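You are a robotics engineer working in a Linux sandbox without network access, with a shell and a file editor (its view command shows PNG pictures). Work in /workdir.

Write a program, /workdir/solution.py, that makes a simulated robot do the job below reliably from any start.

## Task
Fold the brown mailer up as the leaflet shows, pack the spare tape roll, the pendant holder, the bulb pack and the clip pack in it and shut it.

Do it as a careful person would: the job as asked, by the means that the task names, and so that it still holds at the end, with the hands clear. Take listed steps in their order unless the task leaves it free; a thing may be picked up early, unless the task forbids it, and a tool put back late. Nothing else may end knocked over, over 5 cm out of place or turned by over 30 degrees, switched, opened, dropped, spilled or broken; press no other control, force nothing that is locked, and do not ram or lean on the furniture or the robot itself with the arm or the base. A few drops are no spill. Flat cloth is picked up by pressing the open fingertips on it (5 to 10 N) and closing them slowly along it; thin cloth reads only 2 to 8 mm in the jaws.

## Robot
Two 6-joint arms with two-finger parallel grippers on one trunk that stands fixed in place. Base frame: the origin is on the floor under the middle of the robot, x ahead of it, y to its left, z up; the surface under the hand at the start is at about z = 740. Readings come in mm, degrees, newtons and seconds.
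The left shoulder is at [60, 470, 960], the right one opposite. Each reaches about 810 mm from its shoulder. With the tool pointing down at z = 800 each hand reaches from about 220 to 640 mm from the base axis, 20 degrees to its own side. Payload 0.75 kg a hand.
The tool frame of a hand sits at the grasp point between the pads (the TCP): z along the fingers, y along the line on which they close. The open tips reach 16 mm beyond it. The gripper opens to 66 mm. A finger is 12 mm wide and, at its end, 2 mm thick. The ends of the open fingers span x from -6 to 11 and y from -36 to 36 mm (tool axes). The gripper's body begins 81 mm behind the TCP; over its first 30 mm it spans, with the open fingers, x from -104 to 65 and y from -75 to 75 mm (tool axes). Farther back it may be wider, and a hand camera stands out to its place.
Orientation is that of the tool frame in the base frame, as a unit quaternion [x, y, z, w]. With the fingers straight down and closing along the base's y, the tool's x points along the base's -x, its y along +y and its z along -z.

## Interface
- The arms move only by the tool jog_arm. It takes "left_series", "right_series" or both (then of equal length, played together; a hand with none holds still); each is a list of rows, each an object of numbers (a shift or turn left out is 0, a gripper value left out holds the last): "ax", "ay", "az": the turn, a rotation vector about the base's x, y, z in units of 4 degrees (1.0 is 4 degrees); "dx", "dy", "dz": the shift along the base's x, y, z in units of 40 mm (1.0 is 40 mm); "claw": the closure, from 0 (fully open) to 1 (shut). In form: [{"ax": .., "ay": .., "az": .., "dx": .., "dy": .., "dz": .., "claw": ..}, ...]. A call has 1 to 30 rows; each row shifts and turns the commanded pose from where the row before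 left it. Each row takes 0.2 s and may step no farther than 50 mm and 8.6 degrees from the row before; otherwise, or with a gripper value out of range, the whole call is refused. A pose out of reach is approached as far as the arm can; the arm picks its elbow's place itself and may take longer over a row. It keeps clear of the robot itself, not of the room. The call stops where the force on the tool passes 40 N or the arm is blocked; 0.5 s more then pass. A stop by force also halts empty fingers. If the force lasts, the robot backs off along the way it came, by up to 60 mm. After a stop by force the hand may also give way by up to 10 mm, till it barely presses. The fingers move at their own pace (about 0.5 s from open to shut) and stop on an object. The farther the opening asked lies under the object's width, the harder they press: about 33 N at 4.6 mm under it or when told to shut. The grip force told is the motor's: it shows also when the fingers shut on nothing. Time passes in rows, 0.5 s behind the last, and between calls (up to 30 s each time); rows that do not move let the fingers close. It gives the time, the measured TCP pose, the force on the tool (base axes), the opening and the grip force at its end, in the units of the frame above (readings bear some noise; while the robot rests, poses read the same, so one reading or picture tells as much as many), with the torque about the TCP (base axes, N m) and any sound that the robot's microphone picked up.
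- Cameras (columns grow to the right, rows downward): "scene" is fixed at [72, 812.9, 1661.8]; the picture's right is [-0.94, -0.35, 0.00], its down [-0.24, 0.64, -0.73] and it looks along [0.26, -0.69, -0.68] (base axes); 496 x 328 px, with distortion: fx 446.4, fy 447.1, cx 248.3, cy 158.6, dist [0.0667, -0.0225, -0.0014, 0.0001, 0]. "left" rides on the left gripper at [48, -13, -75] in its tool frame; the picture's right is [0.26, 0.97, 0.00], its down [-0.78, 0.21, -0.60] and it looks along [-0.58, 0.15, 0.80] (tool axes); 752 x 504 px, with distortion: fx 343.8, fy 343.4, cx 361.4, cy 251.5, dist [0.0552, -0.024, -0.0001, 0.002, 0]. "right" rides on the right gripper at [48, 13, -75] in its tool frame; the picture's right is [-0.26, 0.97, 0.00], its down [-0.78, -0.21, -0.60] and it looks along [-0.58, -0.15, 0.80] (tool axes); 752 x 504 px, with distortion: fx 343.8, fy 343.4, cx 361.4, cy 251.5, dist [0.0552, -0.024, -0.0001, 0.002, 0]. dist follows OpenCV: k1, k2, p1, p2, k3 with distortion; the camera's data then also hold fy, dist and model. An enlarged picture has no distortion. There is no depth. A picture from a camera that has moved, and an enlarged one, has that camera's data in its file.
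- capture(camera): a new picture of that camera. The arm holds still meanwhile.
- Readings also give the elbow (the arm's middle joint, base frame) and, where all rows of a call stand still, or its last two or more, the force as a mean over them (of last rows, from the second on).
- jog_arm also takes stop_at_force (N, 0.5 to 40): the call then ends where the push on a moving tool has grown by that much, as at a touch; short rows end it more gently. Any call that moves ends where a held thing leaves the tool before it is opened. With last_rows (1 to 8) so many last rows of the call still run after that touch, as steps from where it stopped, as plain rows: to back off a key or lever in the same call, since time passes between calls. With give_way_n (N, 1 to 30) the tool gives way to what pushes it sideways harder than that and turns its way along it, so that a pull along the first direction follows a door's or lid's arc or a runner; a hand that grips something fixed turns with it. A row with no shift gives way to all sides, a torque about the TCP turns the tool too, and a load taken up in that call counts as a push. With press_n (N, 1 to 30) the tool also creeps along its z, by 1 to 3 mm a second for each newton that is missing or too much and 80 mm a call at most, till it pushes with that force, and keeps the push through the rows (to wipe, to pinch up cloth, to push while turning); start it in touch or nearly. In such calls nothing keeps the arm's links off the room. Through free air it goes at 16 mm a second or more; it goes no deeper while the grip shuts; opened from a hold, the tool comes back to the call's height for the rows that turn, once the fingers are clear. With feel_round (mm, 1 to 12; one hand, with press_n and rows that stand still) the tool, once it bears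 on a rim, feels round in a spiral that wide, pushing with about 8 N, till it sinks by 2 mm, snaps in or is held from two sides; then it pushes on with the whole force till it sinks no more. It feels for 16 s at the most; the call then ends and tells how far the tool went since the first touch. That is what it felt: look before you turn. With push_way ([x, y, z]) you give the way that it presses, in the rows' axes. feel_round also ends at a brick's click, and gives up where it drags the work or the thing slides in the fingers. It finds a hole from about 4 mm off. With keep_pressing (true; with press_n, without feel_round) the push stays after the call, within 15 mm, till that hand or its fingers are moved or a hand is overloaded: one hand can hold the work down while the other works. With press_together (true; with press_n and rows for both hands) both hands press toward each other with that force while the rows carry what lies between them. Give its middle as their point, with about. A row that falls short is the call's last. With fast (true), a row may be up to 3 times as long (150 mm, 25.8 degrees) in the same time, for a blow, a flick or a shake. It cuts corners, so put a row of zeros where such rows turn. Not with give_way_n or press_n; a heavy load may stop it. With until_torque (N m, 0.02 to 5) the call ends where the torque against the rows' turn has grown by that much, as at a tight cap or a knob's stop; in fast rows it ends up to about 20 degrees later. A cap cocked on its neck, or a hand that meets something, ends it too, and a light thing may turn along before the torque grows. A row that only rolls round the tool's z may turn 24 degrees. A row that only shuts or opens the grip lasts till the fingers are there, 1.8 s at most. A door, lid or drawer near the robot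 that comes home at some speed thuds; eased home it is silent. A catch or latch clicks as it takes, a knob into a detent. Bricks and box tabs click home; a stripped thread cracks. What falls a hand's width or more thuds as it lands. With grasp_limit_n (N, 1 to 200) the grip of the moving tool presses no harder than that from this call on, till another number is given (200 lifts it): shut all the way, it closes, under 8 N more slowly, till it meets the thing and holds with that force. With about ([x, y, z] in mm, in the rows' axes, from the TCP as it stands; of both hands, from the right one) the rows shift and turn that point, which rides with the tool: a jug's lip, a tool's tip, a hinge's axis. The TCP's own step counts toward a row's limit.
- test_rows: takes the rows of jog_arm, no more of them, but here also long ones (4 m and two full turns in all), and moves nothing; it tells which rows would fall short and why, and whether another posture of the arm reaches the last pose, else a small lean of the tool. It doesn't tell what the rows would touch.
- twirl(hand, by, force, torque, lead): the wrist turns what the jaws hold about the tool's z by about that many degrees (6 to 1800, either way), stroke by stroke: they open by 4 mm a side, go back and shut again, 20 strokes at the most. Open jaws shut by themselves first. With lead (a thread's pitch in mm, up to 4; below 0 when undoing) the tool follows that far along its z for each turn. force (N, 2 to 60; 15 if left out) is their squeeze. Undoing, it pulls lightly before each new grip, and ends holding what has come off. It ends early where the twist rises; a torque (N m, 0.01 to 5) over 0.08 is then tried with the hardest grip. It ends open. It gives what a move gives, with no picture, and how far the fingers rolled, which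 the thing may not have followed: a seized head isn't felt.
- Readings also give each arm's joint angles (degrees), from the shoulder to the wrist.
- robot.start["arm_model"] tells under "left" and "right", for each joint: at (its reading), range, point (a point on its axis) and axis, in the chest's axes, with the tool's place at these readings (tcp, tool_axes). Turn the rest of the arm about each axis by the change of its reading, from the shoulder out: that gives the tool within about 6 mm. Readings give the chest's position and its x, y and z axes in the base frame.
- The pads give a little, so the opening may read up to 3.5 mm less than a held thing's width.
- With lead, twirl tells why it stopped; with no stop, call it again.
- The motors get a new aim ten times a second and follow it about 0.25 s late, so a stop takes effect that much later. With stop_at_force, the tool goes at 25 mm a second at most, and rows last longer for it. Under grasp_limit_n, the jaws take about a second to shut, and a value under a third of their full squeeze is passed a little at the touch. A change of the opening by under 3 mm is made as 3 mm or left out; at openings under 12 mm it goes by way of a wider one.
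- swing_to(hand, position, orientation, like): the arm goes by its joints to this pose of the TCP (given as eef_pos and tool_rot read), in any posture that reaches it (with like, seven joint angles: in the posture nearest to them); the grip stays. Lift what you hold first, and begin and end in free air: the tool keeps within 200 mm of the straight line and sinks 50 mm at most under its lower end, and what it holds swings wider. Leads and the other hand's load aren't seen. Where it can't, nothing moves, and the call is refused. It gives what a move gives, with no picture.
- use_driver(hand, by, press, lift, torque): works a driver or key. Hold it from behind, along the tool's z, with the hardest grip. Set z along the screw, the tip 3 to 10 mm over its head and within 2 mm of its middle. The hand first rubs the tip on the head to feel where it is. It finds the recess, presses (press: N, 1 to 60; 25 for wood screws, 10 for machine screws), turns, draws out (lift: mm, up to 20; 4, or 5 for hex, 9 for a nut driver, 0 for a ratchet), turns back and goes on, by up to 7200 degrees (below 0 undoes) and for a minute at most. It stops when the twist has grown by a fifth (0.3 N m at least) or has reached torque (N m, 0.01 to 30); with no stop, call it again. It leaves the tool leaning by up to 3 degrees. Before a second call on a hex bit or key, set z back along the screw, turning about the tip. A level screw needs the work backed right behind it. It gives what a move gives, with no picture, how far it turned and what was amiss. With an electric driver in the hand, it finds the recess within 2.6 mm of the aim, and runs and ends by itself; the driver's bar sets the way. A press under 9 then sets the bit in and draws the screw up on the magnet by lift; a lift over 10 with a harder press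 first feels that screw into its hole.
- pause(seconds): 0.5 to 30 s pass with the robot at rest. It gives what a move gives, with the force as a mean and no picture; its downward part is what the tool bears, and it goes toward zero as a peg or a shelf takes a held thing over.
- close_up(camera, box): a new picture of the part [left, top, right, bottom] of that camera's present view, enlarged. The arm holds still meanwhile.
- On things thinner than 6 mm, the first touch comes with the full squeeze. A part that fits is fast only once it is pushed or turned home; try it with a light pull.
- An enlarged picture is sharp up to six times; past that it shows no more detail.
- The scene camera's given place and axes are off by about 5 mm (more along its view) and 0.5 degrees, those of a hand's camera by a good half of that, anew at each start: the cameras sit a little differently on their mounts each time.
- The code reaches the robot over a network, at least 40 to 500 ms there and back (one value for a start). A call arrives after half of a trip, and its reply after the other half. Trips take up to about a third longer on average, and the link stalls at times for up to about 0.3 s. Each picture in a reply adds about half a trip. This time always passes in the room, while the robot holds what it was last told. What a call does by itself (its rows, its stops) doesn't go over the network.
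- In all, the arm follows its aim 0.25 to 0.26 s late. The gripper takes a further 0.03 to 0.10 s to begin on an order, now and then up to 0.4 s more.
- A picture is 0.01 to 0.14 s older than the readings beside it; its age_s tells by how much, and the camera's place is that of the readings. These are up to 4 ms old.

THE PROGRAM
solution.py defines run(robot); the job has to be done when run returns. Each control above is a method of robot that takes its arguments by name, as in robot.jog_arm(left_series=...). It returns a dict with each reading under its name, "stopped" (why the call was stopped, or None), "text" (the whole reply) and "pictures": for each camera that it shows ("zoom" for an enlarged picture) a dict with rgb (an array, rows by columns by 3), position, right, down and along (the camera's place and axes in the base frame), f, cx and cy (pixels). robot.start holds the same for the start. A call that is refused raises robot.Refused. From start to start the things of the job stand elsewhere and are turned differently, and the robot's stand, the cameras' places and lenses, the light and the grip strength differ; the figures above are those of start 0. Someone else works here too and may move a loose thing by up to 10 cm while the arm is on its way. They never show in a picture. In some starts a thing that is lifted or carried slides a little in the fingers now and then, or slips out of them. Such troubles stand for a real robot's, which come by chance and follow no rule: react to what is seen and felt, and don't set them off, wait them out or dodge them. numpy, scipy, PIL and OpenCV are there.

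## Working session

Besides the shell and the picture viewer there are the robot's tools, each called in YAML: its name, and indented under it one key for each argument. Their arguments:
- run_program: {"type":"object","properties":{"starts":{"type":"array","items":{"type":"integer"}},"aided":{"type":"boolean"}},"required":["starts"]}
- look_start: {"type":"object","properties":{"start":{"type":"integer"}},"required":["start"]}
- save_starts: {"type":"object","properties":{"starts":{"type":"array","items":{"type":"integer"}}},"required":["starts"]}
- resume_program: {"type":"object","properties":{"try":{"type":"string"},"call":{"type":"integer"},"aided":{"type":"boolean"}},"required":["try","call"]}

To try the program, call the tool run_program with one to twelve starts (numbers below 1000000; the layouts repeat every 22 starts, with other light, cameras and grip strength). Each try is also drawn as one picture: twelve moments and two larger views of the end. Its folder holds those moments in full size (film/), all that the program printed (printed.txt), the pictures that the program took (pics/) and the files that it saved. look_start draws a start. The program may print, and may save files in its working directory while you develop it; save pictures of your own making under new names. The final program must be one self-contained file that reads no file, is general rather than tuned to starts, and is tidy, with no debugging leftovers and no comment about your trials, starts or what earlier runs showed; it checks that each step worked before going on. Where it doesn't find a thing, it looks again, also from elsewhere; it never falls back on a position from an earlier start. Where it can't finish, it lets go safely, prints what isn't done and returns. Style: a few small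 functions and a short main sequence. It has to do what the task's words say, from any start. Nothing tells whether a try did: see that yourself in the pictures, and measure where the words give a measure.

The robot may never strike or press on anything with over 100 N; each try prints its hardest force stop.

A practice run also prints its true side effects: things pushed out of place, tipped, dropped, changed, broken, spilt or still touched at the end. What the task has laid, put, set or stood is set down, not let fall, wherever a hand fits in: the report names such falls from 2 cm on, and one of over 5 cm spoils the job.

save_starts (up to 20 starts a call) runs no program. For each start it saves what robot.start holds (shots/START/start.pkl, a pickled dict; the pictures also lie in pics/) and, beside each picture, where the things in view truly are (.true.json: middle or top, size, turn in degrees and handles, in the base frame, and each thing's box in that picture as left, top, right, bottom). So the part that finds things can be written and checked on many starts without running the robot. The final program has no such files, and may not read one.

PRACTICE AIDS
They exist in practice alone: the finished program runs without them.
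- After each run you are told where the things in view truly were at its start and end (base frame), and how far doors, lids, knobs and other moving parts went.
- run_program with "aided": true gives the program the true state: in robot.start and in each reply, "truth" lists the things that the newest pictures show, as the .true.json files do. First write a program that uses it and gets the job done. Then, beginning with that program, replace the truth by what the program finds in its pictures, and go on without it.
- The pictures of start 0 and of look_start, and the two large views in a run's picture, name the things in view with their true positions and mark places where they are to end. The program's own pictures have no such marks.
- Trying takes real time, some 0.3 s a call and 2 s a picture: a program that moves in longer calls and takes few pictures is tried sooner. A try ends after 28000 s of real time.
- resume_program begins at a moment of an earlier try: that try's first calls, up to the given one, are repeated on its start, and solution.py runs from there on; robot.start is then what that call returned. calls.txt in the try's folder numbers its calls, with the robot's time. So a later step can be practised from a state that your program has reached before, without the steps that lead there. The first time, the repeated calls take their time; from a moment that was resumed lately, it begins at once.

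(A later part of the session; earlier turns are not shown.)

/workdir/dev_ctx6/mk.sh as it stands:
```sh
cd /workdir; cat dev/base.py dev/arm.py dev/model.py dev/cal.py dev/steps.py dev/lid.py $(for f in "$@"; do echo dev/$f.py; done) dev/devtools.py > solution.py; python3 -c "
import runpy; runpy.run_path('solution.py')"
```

```bash
cd /workdir && wc -l dev/*.py && cat dev/mk.sh
```

```text
  1499 dev/_core.py
  1572 dev/_dry.py
   207 dev/arm.py
   115 dev/base.py
   113 dev/cal.py
    84 dev/calib.py
    13 dev/cam.py
   100 dev/carry.py
    21 dev/clear.py
    73 dev/devtools.py
     5 dev/ed.py
    34 dev/errfit.py
    31 dev/exp1.py
    10 dev/exp10.py
    10 dev/exp11.py
    38 dev/exp12.py
    18 dev/exp13.py
     9 dev/exp14.py
     7 dev/exp15.py
     9 dev/exp16.py
     6 dev/exp17.py
    20 dev/exp18.py
    12 dev/exp19.py
    14 dev/exp2.py
     9 dev/exp20.py
    10 dev/exp21.py
    25 dev/exp22.py
    13 dev/exp23.py
    11 dev/exp24.py
     5 dev/exp25.py
    17 dev/exp26.py
    13 dev/exp27.py
    19 dev/exp28.py
    17 dev/exp29.py
    18 dev/exp3.py
    10 dev/exp30.py
     7 dev/exp31.py
     3 dev/exp32.py
    20 dev/exp4.py
    24 dev/exp5.py
    34 dev/exp6.py
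    33 dev/exp7.py
     8 dev/exp8.py
    41 dev/exp9.py
    87 dev/fake.py
    26 dev/fric.py
    14 dev/geo0.py
    76 dev/items.py
    12 dev/lg.py
    93 dev/lid.py
     7 dev/m.py
    36 dev/mailer.py
   274 dev/main.py
    25 dev/model.py
    12 dev/mont.py
     5 dev/off.py
    18 dev/q1.py
    11 dev/q2.py
    10 dev/q3.py
    21 dev/rect.py
    30 dev/scan.py
   295 dev/steps.py
    28 dev/stiff.py
    39 dev/stiff2.py
    17 dev/ti.py
    11 dev/ti2.py
    13 dev/ti3.py
    21 dev/tipfit.py
    16 dev/top.py
   165 dev/track.py
    15 dev/tt.py
    16 dev/vt.py
  5750 total
# sh dev/mk.sh [expN]: dev build (expN defines main(robot)); sh dev/mk.sh final: the program itself
cd /workdir; F="base arm model mailer cal track items steps lid carry main"
cat $(for f in $F; do echo dev/$f.py; done) > dev/_core.py
grep -v '# dev$' dev/_core.py > solution.py; cp dev/_core.py dev/_dry.py
if [ "$1" != final ]; then for o in solution.py dev/_dry.py; do cat dev/devtools.py $(for f in "$@"; do echo dev/$f.py; done) >> $o; done; fi
python3 -c "
import runpy; runpy.run_path('solution.py')"
```

```bash
cd /workdir && cat dev/base.py dev/arm.py
```

```text
import re
from contextlib import suppress

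import cv2
import numpy as np
from scipy.spatial.transform import Rotation as Rot
from scipy.optimize import least_squares
from scipy.ndimage import map_coordinates, gaussian_filter

X, Y, Z = np.eye(3)
TABLE = 740.0
TIP = np.array([2.9, 0, 16])                  # the middle of the fingertips in the tool frame
JOINTS = [0, 1, 3, 4, 5, 6]                   # the six joints that move, among the seven read
FRICTION = np.array([.18, 1.05, .5, .22, .3, .3])   # dead band of each joint, degrees
STIFFNESS = np.array([43, 265, 227, 10.4, 37, 10.4])  # of each joint, N m a radian


def unit(v):
    v = np.asarray(v, float)
    return v / np.linalg.norm(v)


def rotv(v):
    return Rot.from_rotvec(v).as_matrix()


def logr(R):
    return Rot.from_matrix(R).as_rotvec()


def rot(axis, deg):
    return cv2.Rodrigues(unit(axis) * np.radians(deg))[0]


def frame(z, x):
    z = unit(z)
    x = unit(np.asarray(x, float) - np.dot(x, z) * z)
    return np.column_stack([x, np.cross(z, x), z])


def aim(az, tilt, roll=0):
    """Tool pointing down, leaning by tilt towards azimuth az; at roll 0 its camera is underneath."""
    return rot(Z, az) @ rot(Y, -tilt) @ np.diag([-1., 1, -1]) @ rot(Z, roll)


class Chain:
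    """Kinematics of one arm; err holds joint offsets, a base shift and two link stretches."""

    def __init__(self, model, chest, err=np.zeros(11)):
        self.err, self.at = err, np.array(model['at'])[JOINTS] - err[:6]
        self.range = np.array(model['range'])[JOINTS]
        pts = np.vstack([np.array(model['point'])[JOINTS], model['tcp']]) + chest + err[6:9]
        pts[2:] += err[9] * unit(pts[2] - pts[1])
        pts[4:] += err[10] * unit(pts[4] - pts[2])
        self.points, self.tcp = pts[:6], pts[6]
        self.axes = np.array([unit(model['axis'][i]) for i in JOINTS])
        u, _, v = np.linalg.svd(np.array(model['tool_axes']).T)
        self.R = u @ v

    def fk(self, q):
        R, t, pts, axes = np.eye(3), np.zeros(3), [], []
        for p, a, Ri in zip(self.points, self.axes, rotv(self.axes * np.radians(q - self.at)[:, None])):
            pts.append(R @ p + t)
            axes.append(R @ a)
            t = t + R @ (p - Ri @ p)
            R = R @ Ri
        return R @ self.tcp + t, R @ self.R, np.array(pts), np.array(axes)

    def jac(self, q):
        p, R, pts, axes = self.fk(q)
        return p, R, np.vstack([np.cross(axes, p - pts).T, axes.T])

    def ik(self, p, R, q, steps=40):
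        W = np.r_[1, 1, 1, 200, 200, 200]
        for _ in range(steps):
            p0, R0, J = self.jac(q)
            e = np.r_[p - p0, logr(R @ R0.T)] * W
            if np.linalg.norm(e) < 0.03:
                break
            J = J * W[:, None]
            d = np.linalg.solve(J.T @ J + 25 * np.eye(6), J.T @ e)
            d *= min(1, 0.35 / np.abs(d).max())
            q = np.clip(q + np.degrees(d), self.range[:, 0] + 2, self.range[:, 1] - 2)
        return q, np.linalg.norm(e)

    def posture(self, p, R, flip=False):
        """Joint values for a pose, worked out afresh: elbow up, wrist bent down (or, with flip, over)."""
        pts, q = self.points, self.at.copy()
        wrist = p - R[:, 2] * np.linalg.norm(self.tcp - pts[4]) - pts[1]
        old = pts[4] - pts[1]
        q[0] += np.degrees(np.arctan2(wrist[1], wrist[0]) - np.arctan2(old[1], old[0])) * self.axes[0][2]
        a, b = np.linalg.norm(pts[2] - pts[1]), np.linalg.norm(pts[4] - pts[2])
        angles = []
        for w in (wrist, old):
            c = np.clip(np.linalg.norm(w), 60, a + b - 1)
            angles.append((np.arctan2(w[2], np.hypot(*w[:2])) + np.arccos((a * a + c * c - b * b) / (2 * a * c)),
                           np.arccos((a * a + b * b - c * c) / (2 * a * b))))
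        q[1:3] -= np.degrees(np.subtract(*angles))
        q[3:] = 0
        _, R0, _, axes = self.fk(q)
        B = frame(axes[3], np.cross(axes[4], axes[3]))
        w = Rot.from_matrix(B.T @ R @ R0.T @ B).as_euler('ZYZ', degrees=True)
        if flip:
            w = np.array([w[0] + 180, -w[1], w[2] + 180])
        q[3:] = (w * [1, 1, np.sign(axes[3] @ axes[5])] + 180) % 360 - 180
        return q

    def sag(self, q):
        """How far the weight of the arm pulls each joint off its command, degrees."""
        p, R, pts, axes = self.fk(q)
        masses = [(0.8, (pts[1] + pts[2]) / 2), (0.55, (pts[2] + pts[3]) / 2), (0.4, (pts[3] + pts[4]) / 2),
                  (0.1, pts[4]), (0.7, p - R[:, 2] * 115)]
        moment = [sum(m * 9.81e-3 * (c - pts[j]) for m, c in masses[max(j - 1, 0):]) for j in range(6)]
        load = np.sum(np.cross(moment, -Z) * axes, 1)
        return np.array([0, .18, .12, .6, .4, 0]) * load


class Failed(Exception):
    """A step that could not be done."""


class Arm:
    """One arm, moved in true (calibrated) coordinates; poses are those of the fingertips' middle."""

    def __init__(self, name, start):
        self.name, self.side = name, 1 if name == 'left' else -1
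        self.model, self.chest = start['arm_model'][name], np.array(start['chest position'])
        self.nominal = self.true = Chain(self.model, self.chest)
        self.mount = np.zeros(6)
        self.width = 66.0
        self.push, self.pusher = np.zeros(3), np.zeros(3)
        self.read(start)
        self.cmd, self.goal, self.lean = np.r_[self.q, 66], self.q.copy(), np.zeros(6)

    def read(self, reply):
        get = lambda key: np.array(reply[f'{self.name}_{key}'], float)
        self.read_p, self.read_R = get('eef_pos'), Rot.from_quat(get('tool_rot')).as_matrix()
        q = get('joint angles')[JOINTS]
        p, R, J = self.nominal.jac(q)
        J = J[:3] * np.radians(1)
        self.q = q + np.linalg.solve(J.T @ J + 9 * np.eye(6), J.T @ (self.read_p - p))
        self.opening, self.force = float(get('opening')), get('force')

    def halt(self):
        self.goal, self.cmd, self.push = self.q.copy(), np.r_[self.q - self.true.sag(self.q), self.width], np.zeros(3)

    def pose(self, q=None):
        p, R = self.true.fk(self.q if q is None else q)[:2]
        return p + R @ TIP, R

    def solve(self, p, R, q=None):
        q, miss = self.true.ik(p - R @ TIP, R, self.goal if q is None else q)
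        if miss > 1.5:
            raise Failed(f'the {self.name} hand cannot reach {np.round(p)}')
        return q

    def line(self, poses, speed, turn):
        """Joints, force and opening for rows of 0.2 s along straight lines through poses (p, R[, force[, opening]])."""
        (p0, R0), rest, q = self.pose(self.goal), np.r_[self.push, self.width], self.goal
        out = [np.r_[q, rest]]
        for p, R, *more in poses:
            w, new = logr(R @ R0.T), np.r_[(*more, rest[len(np.r_[(*more, [])]):])]
            n = max(1, int(np.ceil(max(np.linalg.norm(p - p0) / speed, np.degrees(np.linalg.norm(w)) / turn) * 5)))
            for t in np.arange(1, n + 1) / n:
                q = self.solve(p0 + (p - p0) * t, rotv(w * t) @ R0, q)
                out.append(np.r_[q, rest + (new - rest) * t])
            p0, R0, rest = p, R, new
        return np.array(out)

    def commands(self, path, relax):
        """Commands that lead each joint by its friction, sag and load, and at last rest in the dead band."""
        out = []
        for point in path:
            q, self.push, self.width = point[:6], point[6:9], point[9]
            step, self.goal = q - self.goal, q
            self.lean = np.where(np.abs(step) > 0.02, np.sign(step), self.lean)
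            out.append(np.r_[q + FRICTION * self.lean - self.true.sag(q) + self.strain(q), self.width])
        if relax:
            out += [out[-1], out[-1] - np.r_[FRICTION * self.lean, 0]]
            self.lean = np.zeros(6)
        return out

    def strain(self, q):
        """How far the commands must lead for the fingertips to exert the force self.push."""
        p, R, J = self.true.jac(q)
        return np.degrees(J.T @ np.r_[self.push, np.cross(R @ (TIP + self.pusher), self.push)] / 1000 / STIFFNESS)

    def row(self, cmd):
        (p0, R0), (p1, R1) = self.nominal.fk(self.cmd[:6])[:2], self.nominal.fk(cmd[:6])[:2]
        values = np.r_[(p1 - p0) / 40, np.degrees(logr(R1 @ R0.T)) / 4, np.clip(1 - cmd[6] / 66, 0, 1)]
        self.cmd = cmd
        return dict(zip(('dx', 'dy', 'dz', 'ax', 'ay', 'az', 'claw'), map(float, values)))

    def step_size(self, a, b):
        (p0, R0), (p1, R1) = self.nominal.fk(a[:6])[:2], self.nominal.fk(b[:6])[:2]
        return max(np.linalg.norm(p1 - p0) / 48, np.degrees(np.linalg.norm(logr(R1 @ R0.T))) / 8.3)


class Rig:
    """Both arms and the cameras."""
    clicks = 0

    def __init__(self, robot):
        self.robot = robot
        self.left, self.right = Arm('left', robot.start), Arm('right', robot.start)
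        self.arms = (self.left, self.right)

    def call(self, tool, **args):
        reply = getattr(self.robot, tool)(**args)
        self.clicks += str(reply.get('heard')).count('click')
        if 'left_eef_pos' in reply:
            for arm in self.arms:
                arm.read(reply)
        return reply

    def swing(self, arm, p, R, flip=False):
        """A joint move through free air."""
        q = arm.solve(p, R, arm.nominal.posture(p - R @ TIP, R, flip))
        self.command(arm, q + FRICTION * np.sign(q - arm.q) - arm.true.sag(q))
        arm.goal, arm.lean, arm.push = q, np.zeros(6), np.zeros(3)

    def command(self, arm, joints):
        """Sets the arm's command outright."""
        p, R = arm.nominal.fk(joints)[:2]
        try:
            reply = self.call('swing_to', hand=arm.name, position=p.tolist(), like=np.insert(joints, 2, 0).tolist(),
                              orientation=Rot.from_matrix(R).as_quat().tolist())
        except self.robot.Refused as why:
            raise Failed(f'no way for the {arm.name} arm to {np.round(p)}: {why}')
        arm.cmd = np.r_[joints, arm.cmd[6]]
        if reply['stopped']:
            arm.halt()
            raise Failed(f'the {arm.name} arm was stopped: {reply["stopped"]}')

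    def play(self, cmds, **options):
        """Sends joint commands, one list an arm, as rows. Card slipping from between the fingers is no reason to stop."""
        todo = [{arm: c[min(k, len(c) - 1)] for arm, c in cmds.items()} for k in range(max(map(len, cmds.values())))]
        while todo:
            rows, done = {arm: [] for arm in cmds}, []
            for k, aims in enumerate(todo):
                parts = int(max(arm.step_size(arm.cmd, c) for arm, c in aims.items()) * 1.05) + 1
                if len(done) + parts > 30:
                    break
                done += [k + 1] * parts
                for arm, c in aims.items():
                    rows[arm] += [arm.row(q) for q in np.linspace(arm.cmd, c, parts + 1)[1:]]
            reply = self.call('jog_arm', **{arm.name + '_series': r for arm, r in rows.items()}, **options)
            why = reply['stopped'] or ('out of reach' if 'out of reach' in reply['text'] else '')
            if 'left the tool' in why:
                done = done[:int(re.search(r'row (\d+)', why)[1])]
                for arm, c in todo[done[-1] - 1].items():
                    self.command(arm, c[:6])
            elif why:
                for arm in cmds:
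                    arm.halt()
                raise Failed(f'a move was stopped: {why}')
            todo = todo[done[-1]:]

    def move(self, paths, speed=120, turn=35, relax=True, **options):
        """Moves the fingertips along lists of poses, {arm: [(p, R), ...]}, the arms keeping in step."""
        lines = {arm: arm.line(poses, speed, turn) for arm, poses in paths.items()}
        n = max(len(q) for q in lines.values())
        for arm, q in lines.items():
            at = np.linspace(0, len(q) - 1, n)[1:]
            lines[arm] = np.column_stack([np.interp(at, np.arange(len(q)), c) for c in q.T])
        return self.play({arm: arm.commands(q, relax) for arm, q in lines.items()}, **options)

    def settle(self, *arms, tol=1.0, tries=4):
        """Works off what friction has left of a move through free air."""
        lead = {(arm, way): 0.8 * FRICTION for arm in arms for way in (1, -1)}
        for _ in range(tries):
            cmds, ways = {}, {}
            for arm in arms:
                (p, R), (pg, Rg) = arm.pose(), arm.pose(arm.goal)
                if np.linalg.norm(p - pg) > 11:
                    raise Failed(f'the {arm.name} hand is held up')
                if np.linalg.norm(p - pg) > tol or np.linalg.norm(logr(R @ Rg.T)) > 0.012:
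                    ways[arm] = np.sign(arm.goal - arm.q) * (np.abs(arm.goal - arm.q) > 0.05)
                    rest = arm.goal - arm.true.sag(arm.goal)
                    push = rest + ways[arm] * np.where(ways[arm] > 0, lead[arm, 1], lead[arm, -1])
                    cmds[arm] = [np.r_[c, arm.width] for c in (push, push, rest)]
            if not cmds:
                break
            self.play(cmds)
            for (arm, way), value in lead.items():
                value += 0.8 * way * (arm.goal - arm.q) * (ways.get(arm, 0) == way)
                np.minimum(value, 1.6 * FRICTION + .6, out=value)

    def grip(self, arms, opening, limit=200):
        for arm in arms:
            arm.width = opening
        self.play({arm: [np.r_[arm.cmd[:6], opening]] for arm in arms}, grasp_limit_n=limit)

    def picture(self, camera):
        """A picture with its camera put where it truly is."""
        pic = dict(self.call('capture', camera=camera)['pictures'][camera])
        axes = np.column_stack([pic['right'], pic['down'], pic['along']])
        if camera == 'scene':
            pic['p'], pic['R'] = pic['position'], axes
        else:
            arm = getattr(self, camera)
            pic['q'], pic['on_tool'] = arm.q.copy(), (arm.read_R.T @ (pic['position'] - arm.read_p), arm.read_R.T @ axes)
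            pic['p'], pic['R'] = hand_camera(arm.true, arm.mount, pic)
        return pic


def hand_camera(chain, mount, pic):
    p, R = chain.fk(pic['q'])[:2]
    return p + R @ (pic['on_tool'][0] + mount[:3]), R @ rotv(mount[3:] / 300) @ pic['on_tool'][1]


def project(pic, P, pose=None):
    p, R = pose or (pic['p'], pic['R'])
    c = (np.asarray(P, float) - p) @ R
    z = np.maximum(c[..., 2], 1e-3)
    x, y = np.clip(c[..., 0] / z, -1.6, 1.6), np.clip(c[..., 1] / z, -1.6, 1.6)
    k = pic.get('dist')
    if k is not None:
        r2 = x * x + y * y
        g = 1 + k[0] * r2 + k[1] * r2 * r2
        x, y = x * g + 2 * k[2] * x * y + k[3] * (r2 + 2 * x * x), y * g + k[2] * (r2 + 2 * y * y) + 2 * k[3] * x * y
    return np.stack([pic['f'] * x + pic['cx'], pic.get('fy', pic['f']) * y + pic['cy']], -1)
```

```bash
cd /workdir && cat dev/model.py dev/mailer.py dev/main.py
```

```text
TABLE=740.0
def mirror(pts): return [(u,-v) for u,v in pts[::-1]]
def both(pts): return pts+mirror(pts)
def blank_panels():
    """name -> (parent, hinge point, outward direction, outline) in the flat blank's frame"""
    notch=[(-114.5+10.5*np.sin(a),10.5*np.cos(a)) for a in np.linspace(0,np.pi/2,4)[:-1]]
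    corner=[(254+22*np.sin(a),56+22*np.cos(a)) for a in np.linspace(0,np.pi/2,5)]
    P={'base':(None,(0,0),(1,0),both([(-56.5,93.4),(56.5,93.4)])),
       'front':('base',(-56.5,0),(-1,0),both(notch[::-1]+[(-114.5,91),(-56.5,91)])+[(-104,0)]),
       'back':('base',(56.5,0),(1,0),both([(56.5,91),(114.5,91)])),
       'lid':('back',(114.5,0),(1,0),both([(114.5,83.3),(225.5,83.3)])),
       'tuck':('lid',(224.2,0),(1,0),both([(224.2,78)]+corner))}
    ear=[(59.7,90),(59.7,138.5),(63.5,142.3),(97.3,142.3),(111,117.5),(112.7,90)]
    wing=[(117.5,82.1),(119,90),(122.5,98),(128,105.5),(135,113),(148,123),(163,132),(201.5,132),(218.5,82.1)]
    for s,n in ((1,'L'),(-1,'R')):
        side=(lambda p:p) if s>0 else mirror
        P['outer'+n]=('base',(0,93.4*s),(0,s),side([(-56.5,93.4),(-58,101),(-58,152.7),(58,152.7),(58,101),(56.5,93.4)]))
        P['top'+n]=('outer'+n,(0,151.4*s),(0,s),side([(-54,151.4),(-54,158.4),(54,158.4),(54,151.4)]))
        tab=[(17.5,215.4),(19.5,218.4),(37.5,218.4),(39.5,215.4)]
        P['inner'+n]=('top'+n,(0,158.4*s),(0,s),side([(-54,158.4),(-51,215.4)]+[(-u,v) for u,v in tab[::-1]]+tab+[(51,215.4),(54,158.4)]))
        P['bear'+n]=('back',(0,90*s),(0,s),side(ear))
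        P['fear'+n]=('front',(0,90*s),(0,s),side([(-u,v) for u,v in ear[::-1]]))
        P['wing'+n]=('lid',(0,82.1*s),(0,s),side(wing))
    return P
PANELS=blank_panels()


class Mailer:
    """Where the mailer lies and how far its creases are bent; v, az and roll are given as for the left arm."""

    def __init__(self, pose, angles=()):
        self.pose, self.angles = np.array(pose, float), {**dict.fromkeys(PANELS, 0.0), **dict(angles)}

    def moved(self, by, **bent):
        return Mailer(self.pose + by, {**self.angles, **bent})

    def at(self, u, v, z):
        return on_table(self.pose, np.array([[u, v]], float), TABLE + z)[0]

    def way(self, u, v, z=0):
        return rot(Z, self.pose[2]) @ [u, v, z]

    def frames(self, **bent):
        """For each panel, the turn and shift that take its flat (u, v, height over the card's middle) into the room."""
        out = {'base': (rot(Z, self.pose[2]), self.at(0, 0, 1.5))}
        for name, (parent, hinge, way, _) in PANELS.items():
            if parent:
                (R, t), a = out[parent], np.r_[hinge, 0]
                turn = rot(np.cross(np.r_[way, 0], Z), bent.get(name, self.angles[name]))
                out[name] = R @ turn, t + R @ (a - turn @ a)
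        return out

    def on(self, panel, u, v, h, **bent):
        R, t = self.frames(**bent)[panel]
        return R @ [u, v, h] + t

    def local(self, p):
        return rot(Z, -self.pose[2]) @ (p - self.at(0, 0, 0))

    def hand(self, arm, u, v, z, az, tilt, roll=0):
        return self.at(u, v * arm.side, z), aim(az * arm.side + self.pose[2], tilt, roll * arm.side)


# where the mailer is to lie for each part of the job (x, y, turn), and how far off it may be
FLAT_PLACE = np.array([344, 12, 1]), [11, 14, 4]
FRONT_PLACE = np.array([386, 0, -1]), [11, 18, 5]
SIDE_PLACE = np.array([388, 0, 0]), [18, 22, 7]
TRAY_PLACE = np.array([382, -3, 3]), [9, 13, 4]


def retreat(rig):
    """Lets go of everything and takes both hands clear."""
    for arm in sorted(rig.arms, key=lambda arm: arm.push[2] < -8):
        p, R = arm.pose()
        arm.halt()
        arm.pusher = np.zeros(3)
        for step in (lambda: rig.command(arm, arm.cmd[:6]),
                     lambda: rig.grip([arm], min(arm.opening + 14, 66)),
                     lambda: p[2] < TABLE + 200 and rig.move({arm: [(p - 25 * R[:, 2] + 4 * Z, R), (p - 70 * R[:, 2] + 25 * Z, R)]}),
                     lambda: park(rig, arm)):
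            with suppress(Failed):
                step()


def observe(rig, box, *arms, **ranges):
    """Updates the model from the hands' cameras; if they show too little of it, the fixed camera helps."""
    arms = arms or rig.arms
    for look in range(3):
        if look:
            find_pose(box, [prepare(rig.picture('scene'))])
        pics = [watch(rig, arm, look) for arm in arms]
        park(rig, *arms)
        if track(box, pics, **ranges) > 100 * len(pics):
            return
    raise Failed('the mailer cannot be made out')


def until(rig, box, what, done, step, tries=3, **ranges):
    """Does a step, and again if need be, till the pictures show its result."""
    for _ in range(tries):
        if done():
            return
        try:
            step()
        except Failed as why:
            print(f'{what}: {why}')
            retreat(rig)
        observe(rig, box, **ranges)
    if not done():
        raise Failed(what)


def handle(rig, places, name, step):
    """Does something with an item; after a mishap the item is looked for anew."""
    for _ in range(4):
        try:
            return step()
        except Failed as why:
            print(why)
            retreat(rig)
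            locate(rig, places, [name])
    raise Failed(f'moving the {name}')


def find_mailer(rig):
    """Finds the flat blank and calibrates both arms on it."""
    park(rig, *rig.arms)
    for _ in range(4):
        box = find_blank(rig.picture('scene'))
        for arm in rig.arms:
            box = box or find_blank(watch(rig, arm))
        if box and all(calibrate(rig, arm, box) for arm in rig.arms):
            shift = np.mean([arm.true.err[6:8] for arm in rig.arms], 0)
            box.pose[:2] -= shift
            for arm in rig.arms:
                arm.true = Chain(arm.model, arm.chest, arm.true.err - np.r_[np.zeros(6), shift, 0, 0, 0])
            check = box.moved(0)
            observe(rig, check)
            if np.linalg.norm(check.pose - box.pose) < 4:
                return box
    raise Failed('finding the flat mailer')


def clear_table(rig):
    """Moves the items out of the way; gives their places."""
    places = {}
    locate(rig, places, SLOTS)
    for s in (1, -1):
        names = sorted((name for name in places if places[name][1] * s > 0), key=lambda name: places[name][0])
        for k, name in sorted(enumerate(names), key=lambda entry: -abs(places[entry[1]][1])):
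            handle(rig, places, name, lambda: put_aside(rig, places, name, 370 + 115 * k))
    park(rig, *rig.arms)
    return places


def centre(rig, box, goal, within):
    """Slides the mailer to where the arms reach it well."""
    def slide():
        if side_done(box, rig.left):
            hold_side(rig, box, rig.left, 38, goal)
            leave_side(rig, rig.left)
        else:
            drag(rig, box, goal)

    until(rig, box, 'sliding the mailer into place', lambda: (np.abs(box.pose - goal) < within).all(), slide, tries=5)


def lift_flap(rig, box, arm, flap, u, v, az, turn):
    """Leaves the edge of a side flap standing off the table, so that a finger can get under it."""
    flap += 'RL'[arm.side > 0]
    until(rig, box, 'lifting a flap', lambda: box.on(flap, u, v * arm.side, 0)[2] > TABLE + 5.5,
          lambda: pinch_up(rig, box, arm, u, v, az, turn), tries=4, **{flap: (0, 36)})


def fold_wall(rig, box, wall, place):
    """Folds the back or the front wall up."""
    arm, other = rig.arms
    ranges = {wall: (0, 111), wall[0] + 'earL': (-60, 45), wall[0] + 'earR': (-60, 15)}

    def turn():
        centre(rig, box, *place)
        lift_flap(rig, box, arm, wall[0] + 'ear', 80 if wall == 'back' else -80, 142.3, 0, 25)
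        pin(rig, box, other, *((-5, 20, -85, 35, 0) if wall == 'back' else (0, 35, 0, 10, 180)))
        turn_wall(rig, box, arm, other, wall, scoop_wall(rig, box, arm, wall))
        observe(rig, box, arm, **ranges)
        if box.angles[wall] < 50:
            raise Failed('it has not risen')

    def fold():
        if box.angles[wall] < 50:
            turn()
        else:
            pin(rig, box, other, 0, 178, -90, 30, 0)
        crease_wall(rig, box, arm, other, wall)

    until(rig, box, f'folding the {wall} wall', lambda: box.angles[wall] > 84, fold, tries=4, **ranges)


def fold_ears(rig, box, arm, other):
    """Folds in the two ears of one side."""
    ears = {wall: wall[0] + 'ear' + 'RL'[arm.side > 0] for wall in ('back', 'front')}
    left = lambda: [wall for wall, ear in ears.items() if box.angles[ear] < 66]

    def fold():
        centre(rig, box, *SIDE_PLACE)
        pin(rig, box, other, -5, 25, 0, 12, 180)
        for wall in left():
            fold_ear(rig, box, arm, wall, 156 if wall == 'back' else 152)
        park(rig, arm)
        unpin(rig, box, other)

    until(rig, box, f'folding the {arm.name} ears', lambda: not left(), fold,
          back=(66, 105), front=(66, 105), **dict.fromkeys(ears.values(), (-60, 105)))


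def square_walls(rig, box):
    """Sets upright whichever of the two walls leans outwards."""
    arm, other = rig.arms
    leaning = lambda: [wall for wall in ('back', 'front') if box.angles[wall] < 88]

    def square():
        pin(rig, box, other, -5, 25, 0, 12, 180)
        for wall in leaning():
            stand_wall(rig, box, arm, wall)
        park(rig, arm)
        unpin(rig, box, other)

    with suppress(Failed):
        until(rig, box, 'squaring the walls', lambda: not leaning(), square, tries=2, back=(66, 105), front=(66, 105))


def side_done(box, arm):
    outer, top, inner = (box.angles[panel + 'RL'[arm.side > 0]] for panel in ('outer', 'top', 'inner'))
    return outer > 82 and outer + top + inner > 250


def fold_side(rig, box, arm, other):
    """Raises a side wall, rolls its inner wall over the ears and latches it."""
    n = 'RL'[arm.side > 0]
    ranges = {'outer' + n: (0, 96), 'top' + n: (0, 96), 'inner' + n: (0, 99)}

    def fold():
        flat = box.angles['outer' + n] < 12
        if flat:
            centre(rig, box, *SIDE_PLACE)
            lift_flap(rig, box, arm, 'inner', -8, 215.4, 180, 36)
        if side_done(box, other):
            hold_side(rig, box, other)
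        else:
            pin(rig, box, other, -1, 25, -62, 29, -140, 14, 0)
        if flat:
            scoop_side(rig, box, arm)
            observe(rig, box, arm, **ranges)
            if box.angles['outer' + n] < 12:
                raise Failed('it has not risen')
        roll_side(rig, box, arm)
        latch_side(rig, box, arm)
        if side_done(box, other):
            leave_side(rig, other)
        else:
            unpin(rig, box, other)
        park(rig, other)
        press_side(rig, box, arm)

    until(rig, box, f'folding the {arm.name} side', lambda: side_done(box, arm), fold, tries=4,
          back=(66, 99), front=(66, 99), **ranges)


def fold_tray(rig, box):
    left, right = rig.arms
    observe(rig, box)
    centre(rig, box, *FLAT_PLACE)
    for arm in rig.arms:
        lift_flap(rig, box, arm, 'inner', -8, 215.4, 180, 36)
    fold_wall(rig, box, 'back', FLAT_PLACE)
    fold_wall(rig, box, 'front', FRONT_PLACE)
    fold_ears(rig, box, left, right)
    fold_ears(rig, box, right, left)
    square_walls(rig, box)
    fold_side(rig, box, left, right)
    fold_side(rig, box, right, left)


def pack(rig, box, places):
    centre(rig, box, *TRAY_PLACE)

    def step(name):
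        if places[name][0] < 355 or abs(places[name][1]) < 400:
            put_aside(rig, places, name, 370)
        pack_item(rig, box, places, name)

    for name in [name for name in SLOTS if name in places]:
        handle(rig, places, name, lambda: step(name))
        park(rig, *rig.arms)
        observe(rig, box)


def shut(rig, box):
    """Folds the tuck flap and the wings, and shuts the lid."""
    left, right = rig.arms

    def crease(arm, other, flap, least, fold):
        def step():
            centre(rig, box, *TRAY_PLACE)
            hold_side(rig, box, other, 38)
            fold(rig, box, arm)
            leave_side(rig, other)

        until(rig, box, 'folding a flap of the lid', lambda: box.angles[flap] > least, step, lid=(-15, 45), **{flap: (0, 120)})

    def close():
        centre(rig, box, *TRAY_PLACE)
        pin_side(rig, box, left)
        shut_lid(rig, box, right)
        park(rig, right)
        unpin(rig, box, left, 20)

    crease(right, left, 'tuck', 45, fold_tuck)
    crease(right, left, 'wingR', 90, fold_wing)
    crease(left, right, 'wingL', 90, fold_wing)
    until(rig, box, 'shutting the lid', lambda: box.angles['lid'] > 85, close, tries=4, lid=(-15, 93), tuck=(30, 120))


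def run(robot):
    rig = Rig(robot)
    try:
        box = find_mailer(rig)
        places = clear_table(rig)
        fold_tray(rig, box)
        pack(rig, box, places)
        shut(rig, box)
        print('The mailer is folded, packed and shut.')
    except Failed as why:
        print(f'Not done: {why}.')
        retreat(rig)
```

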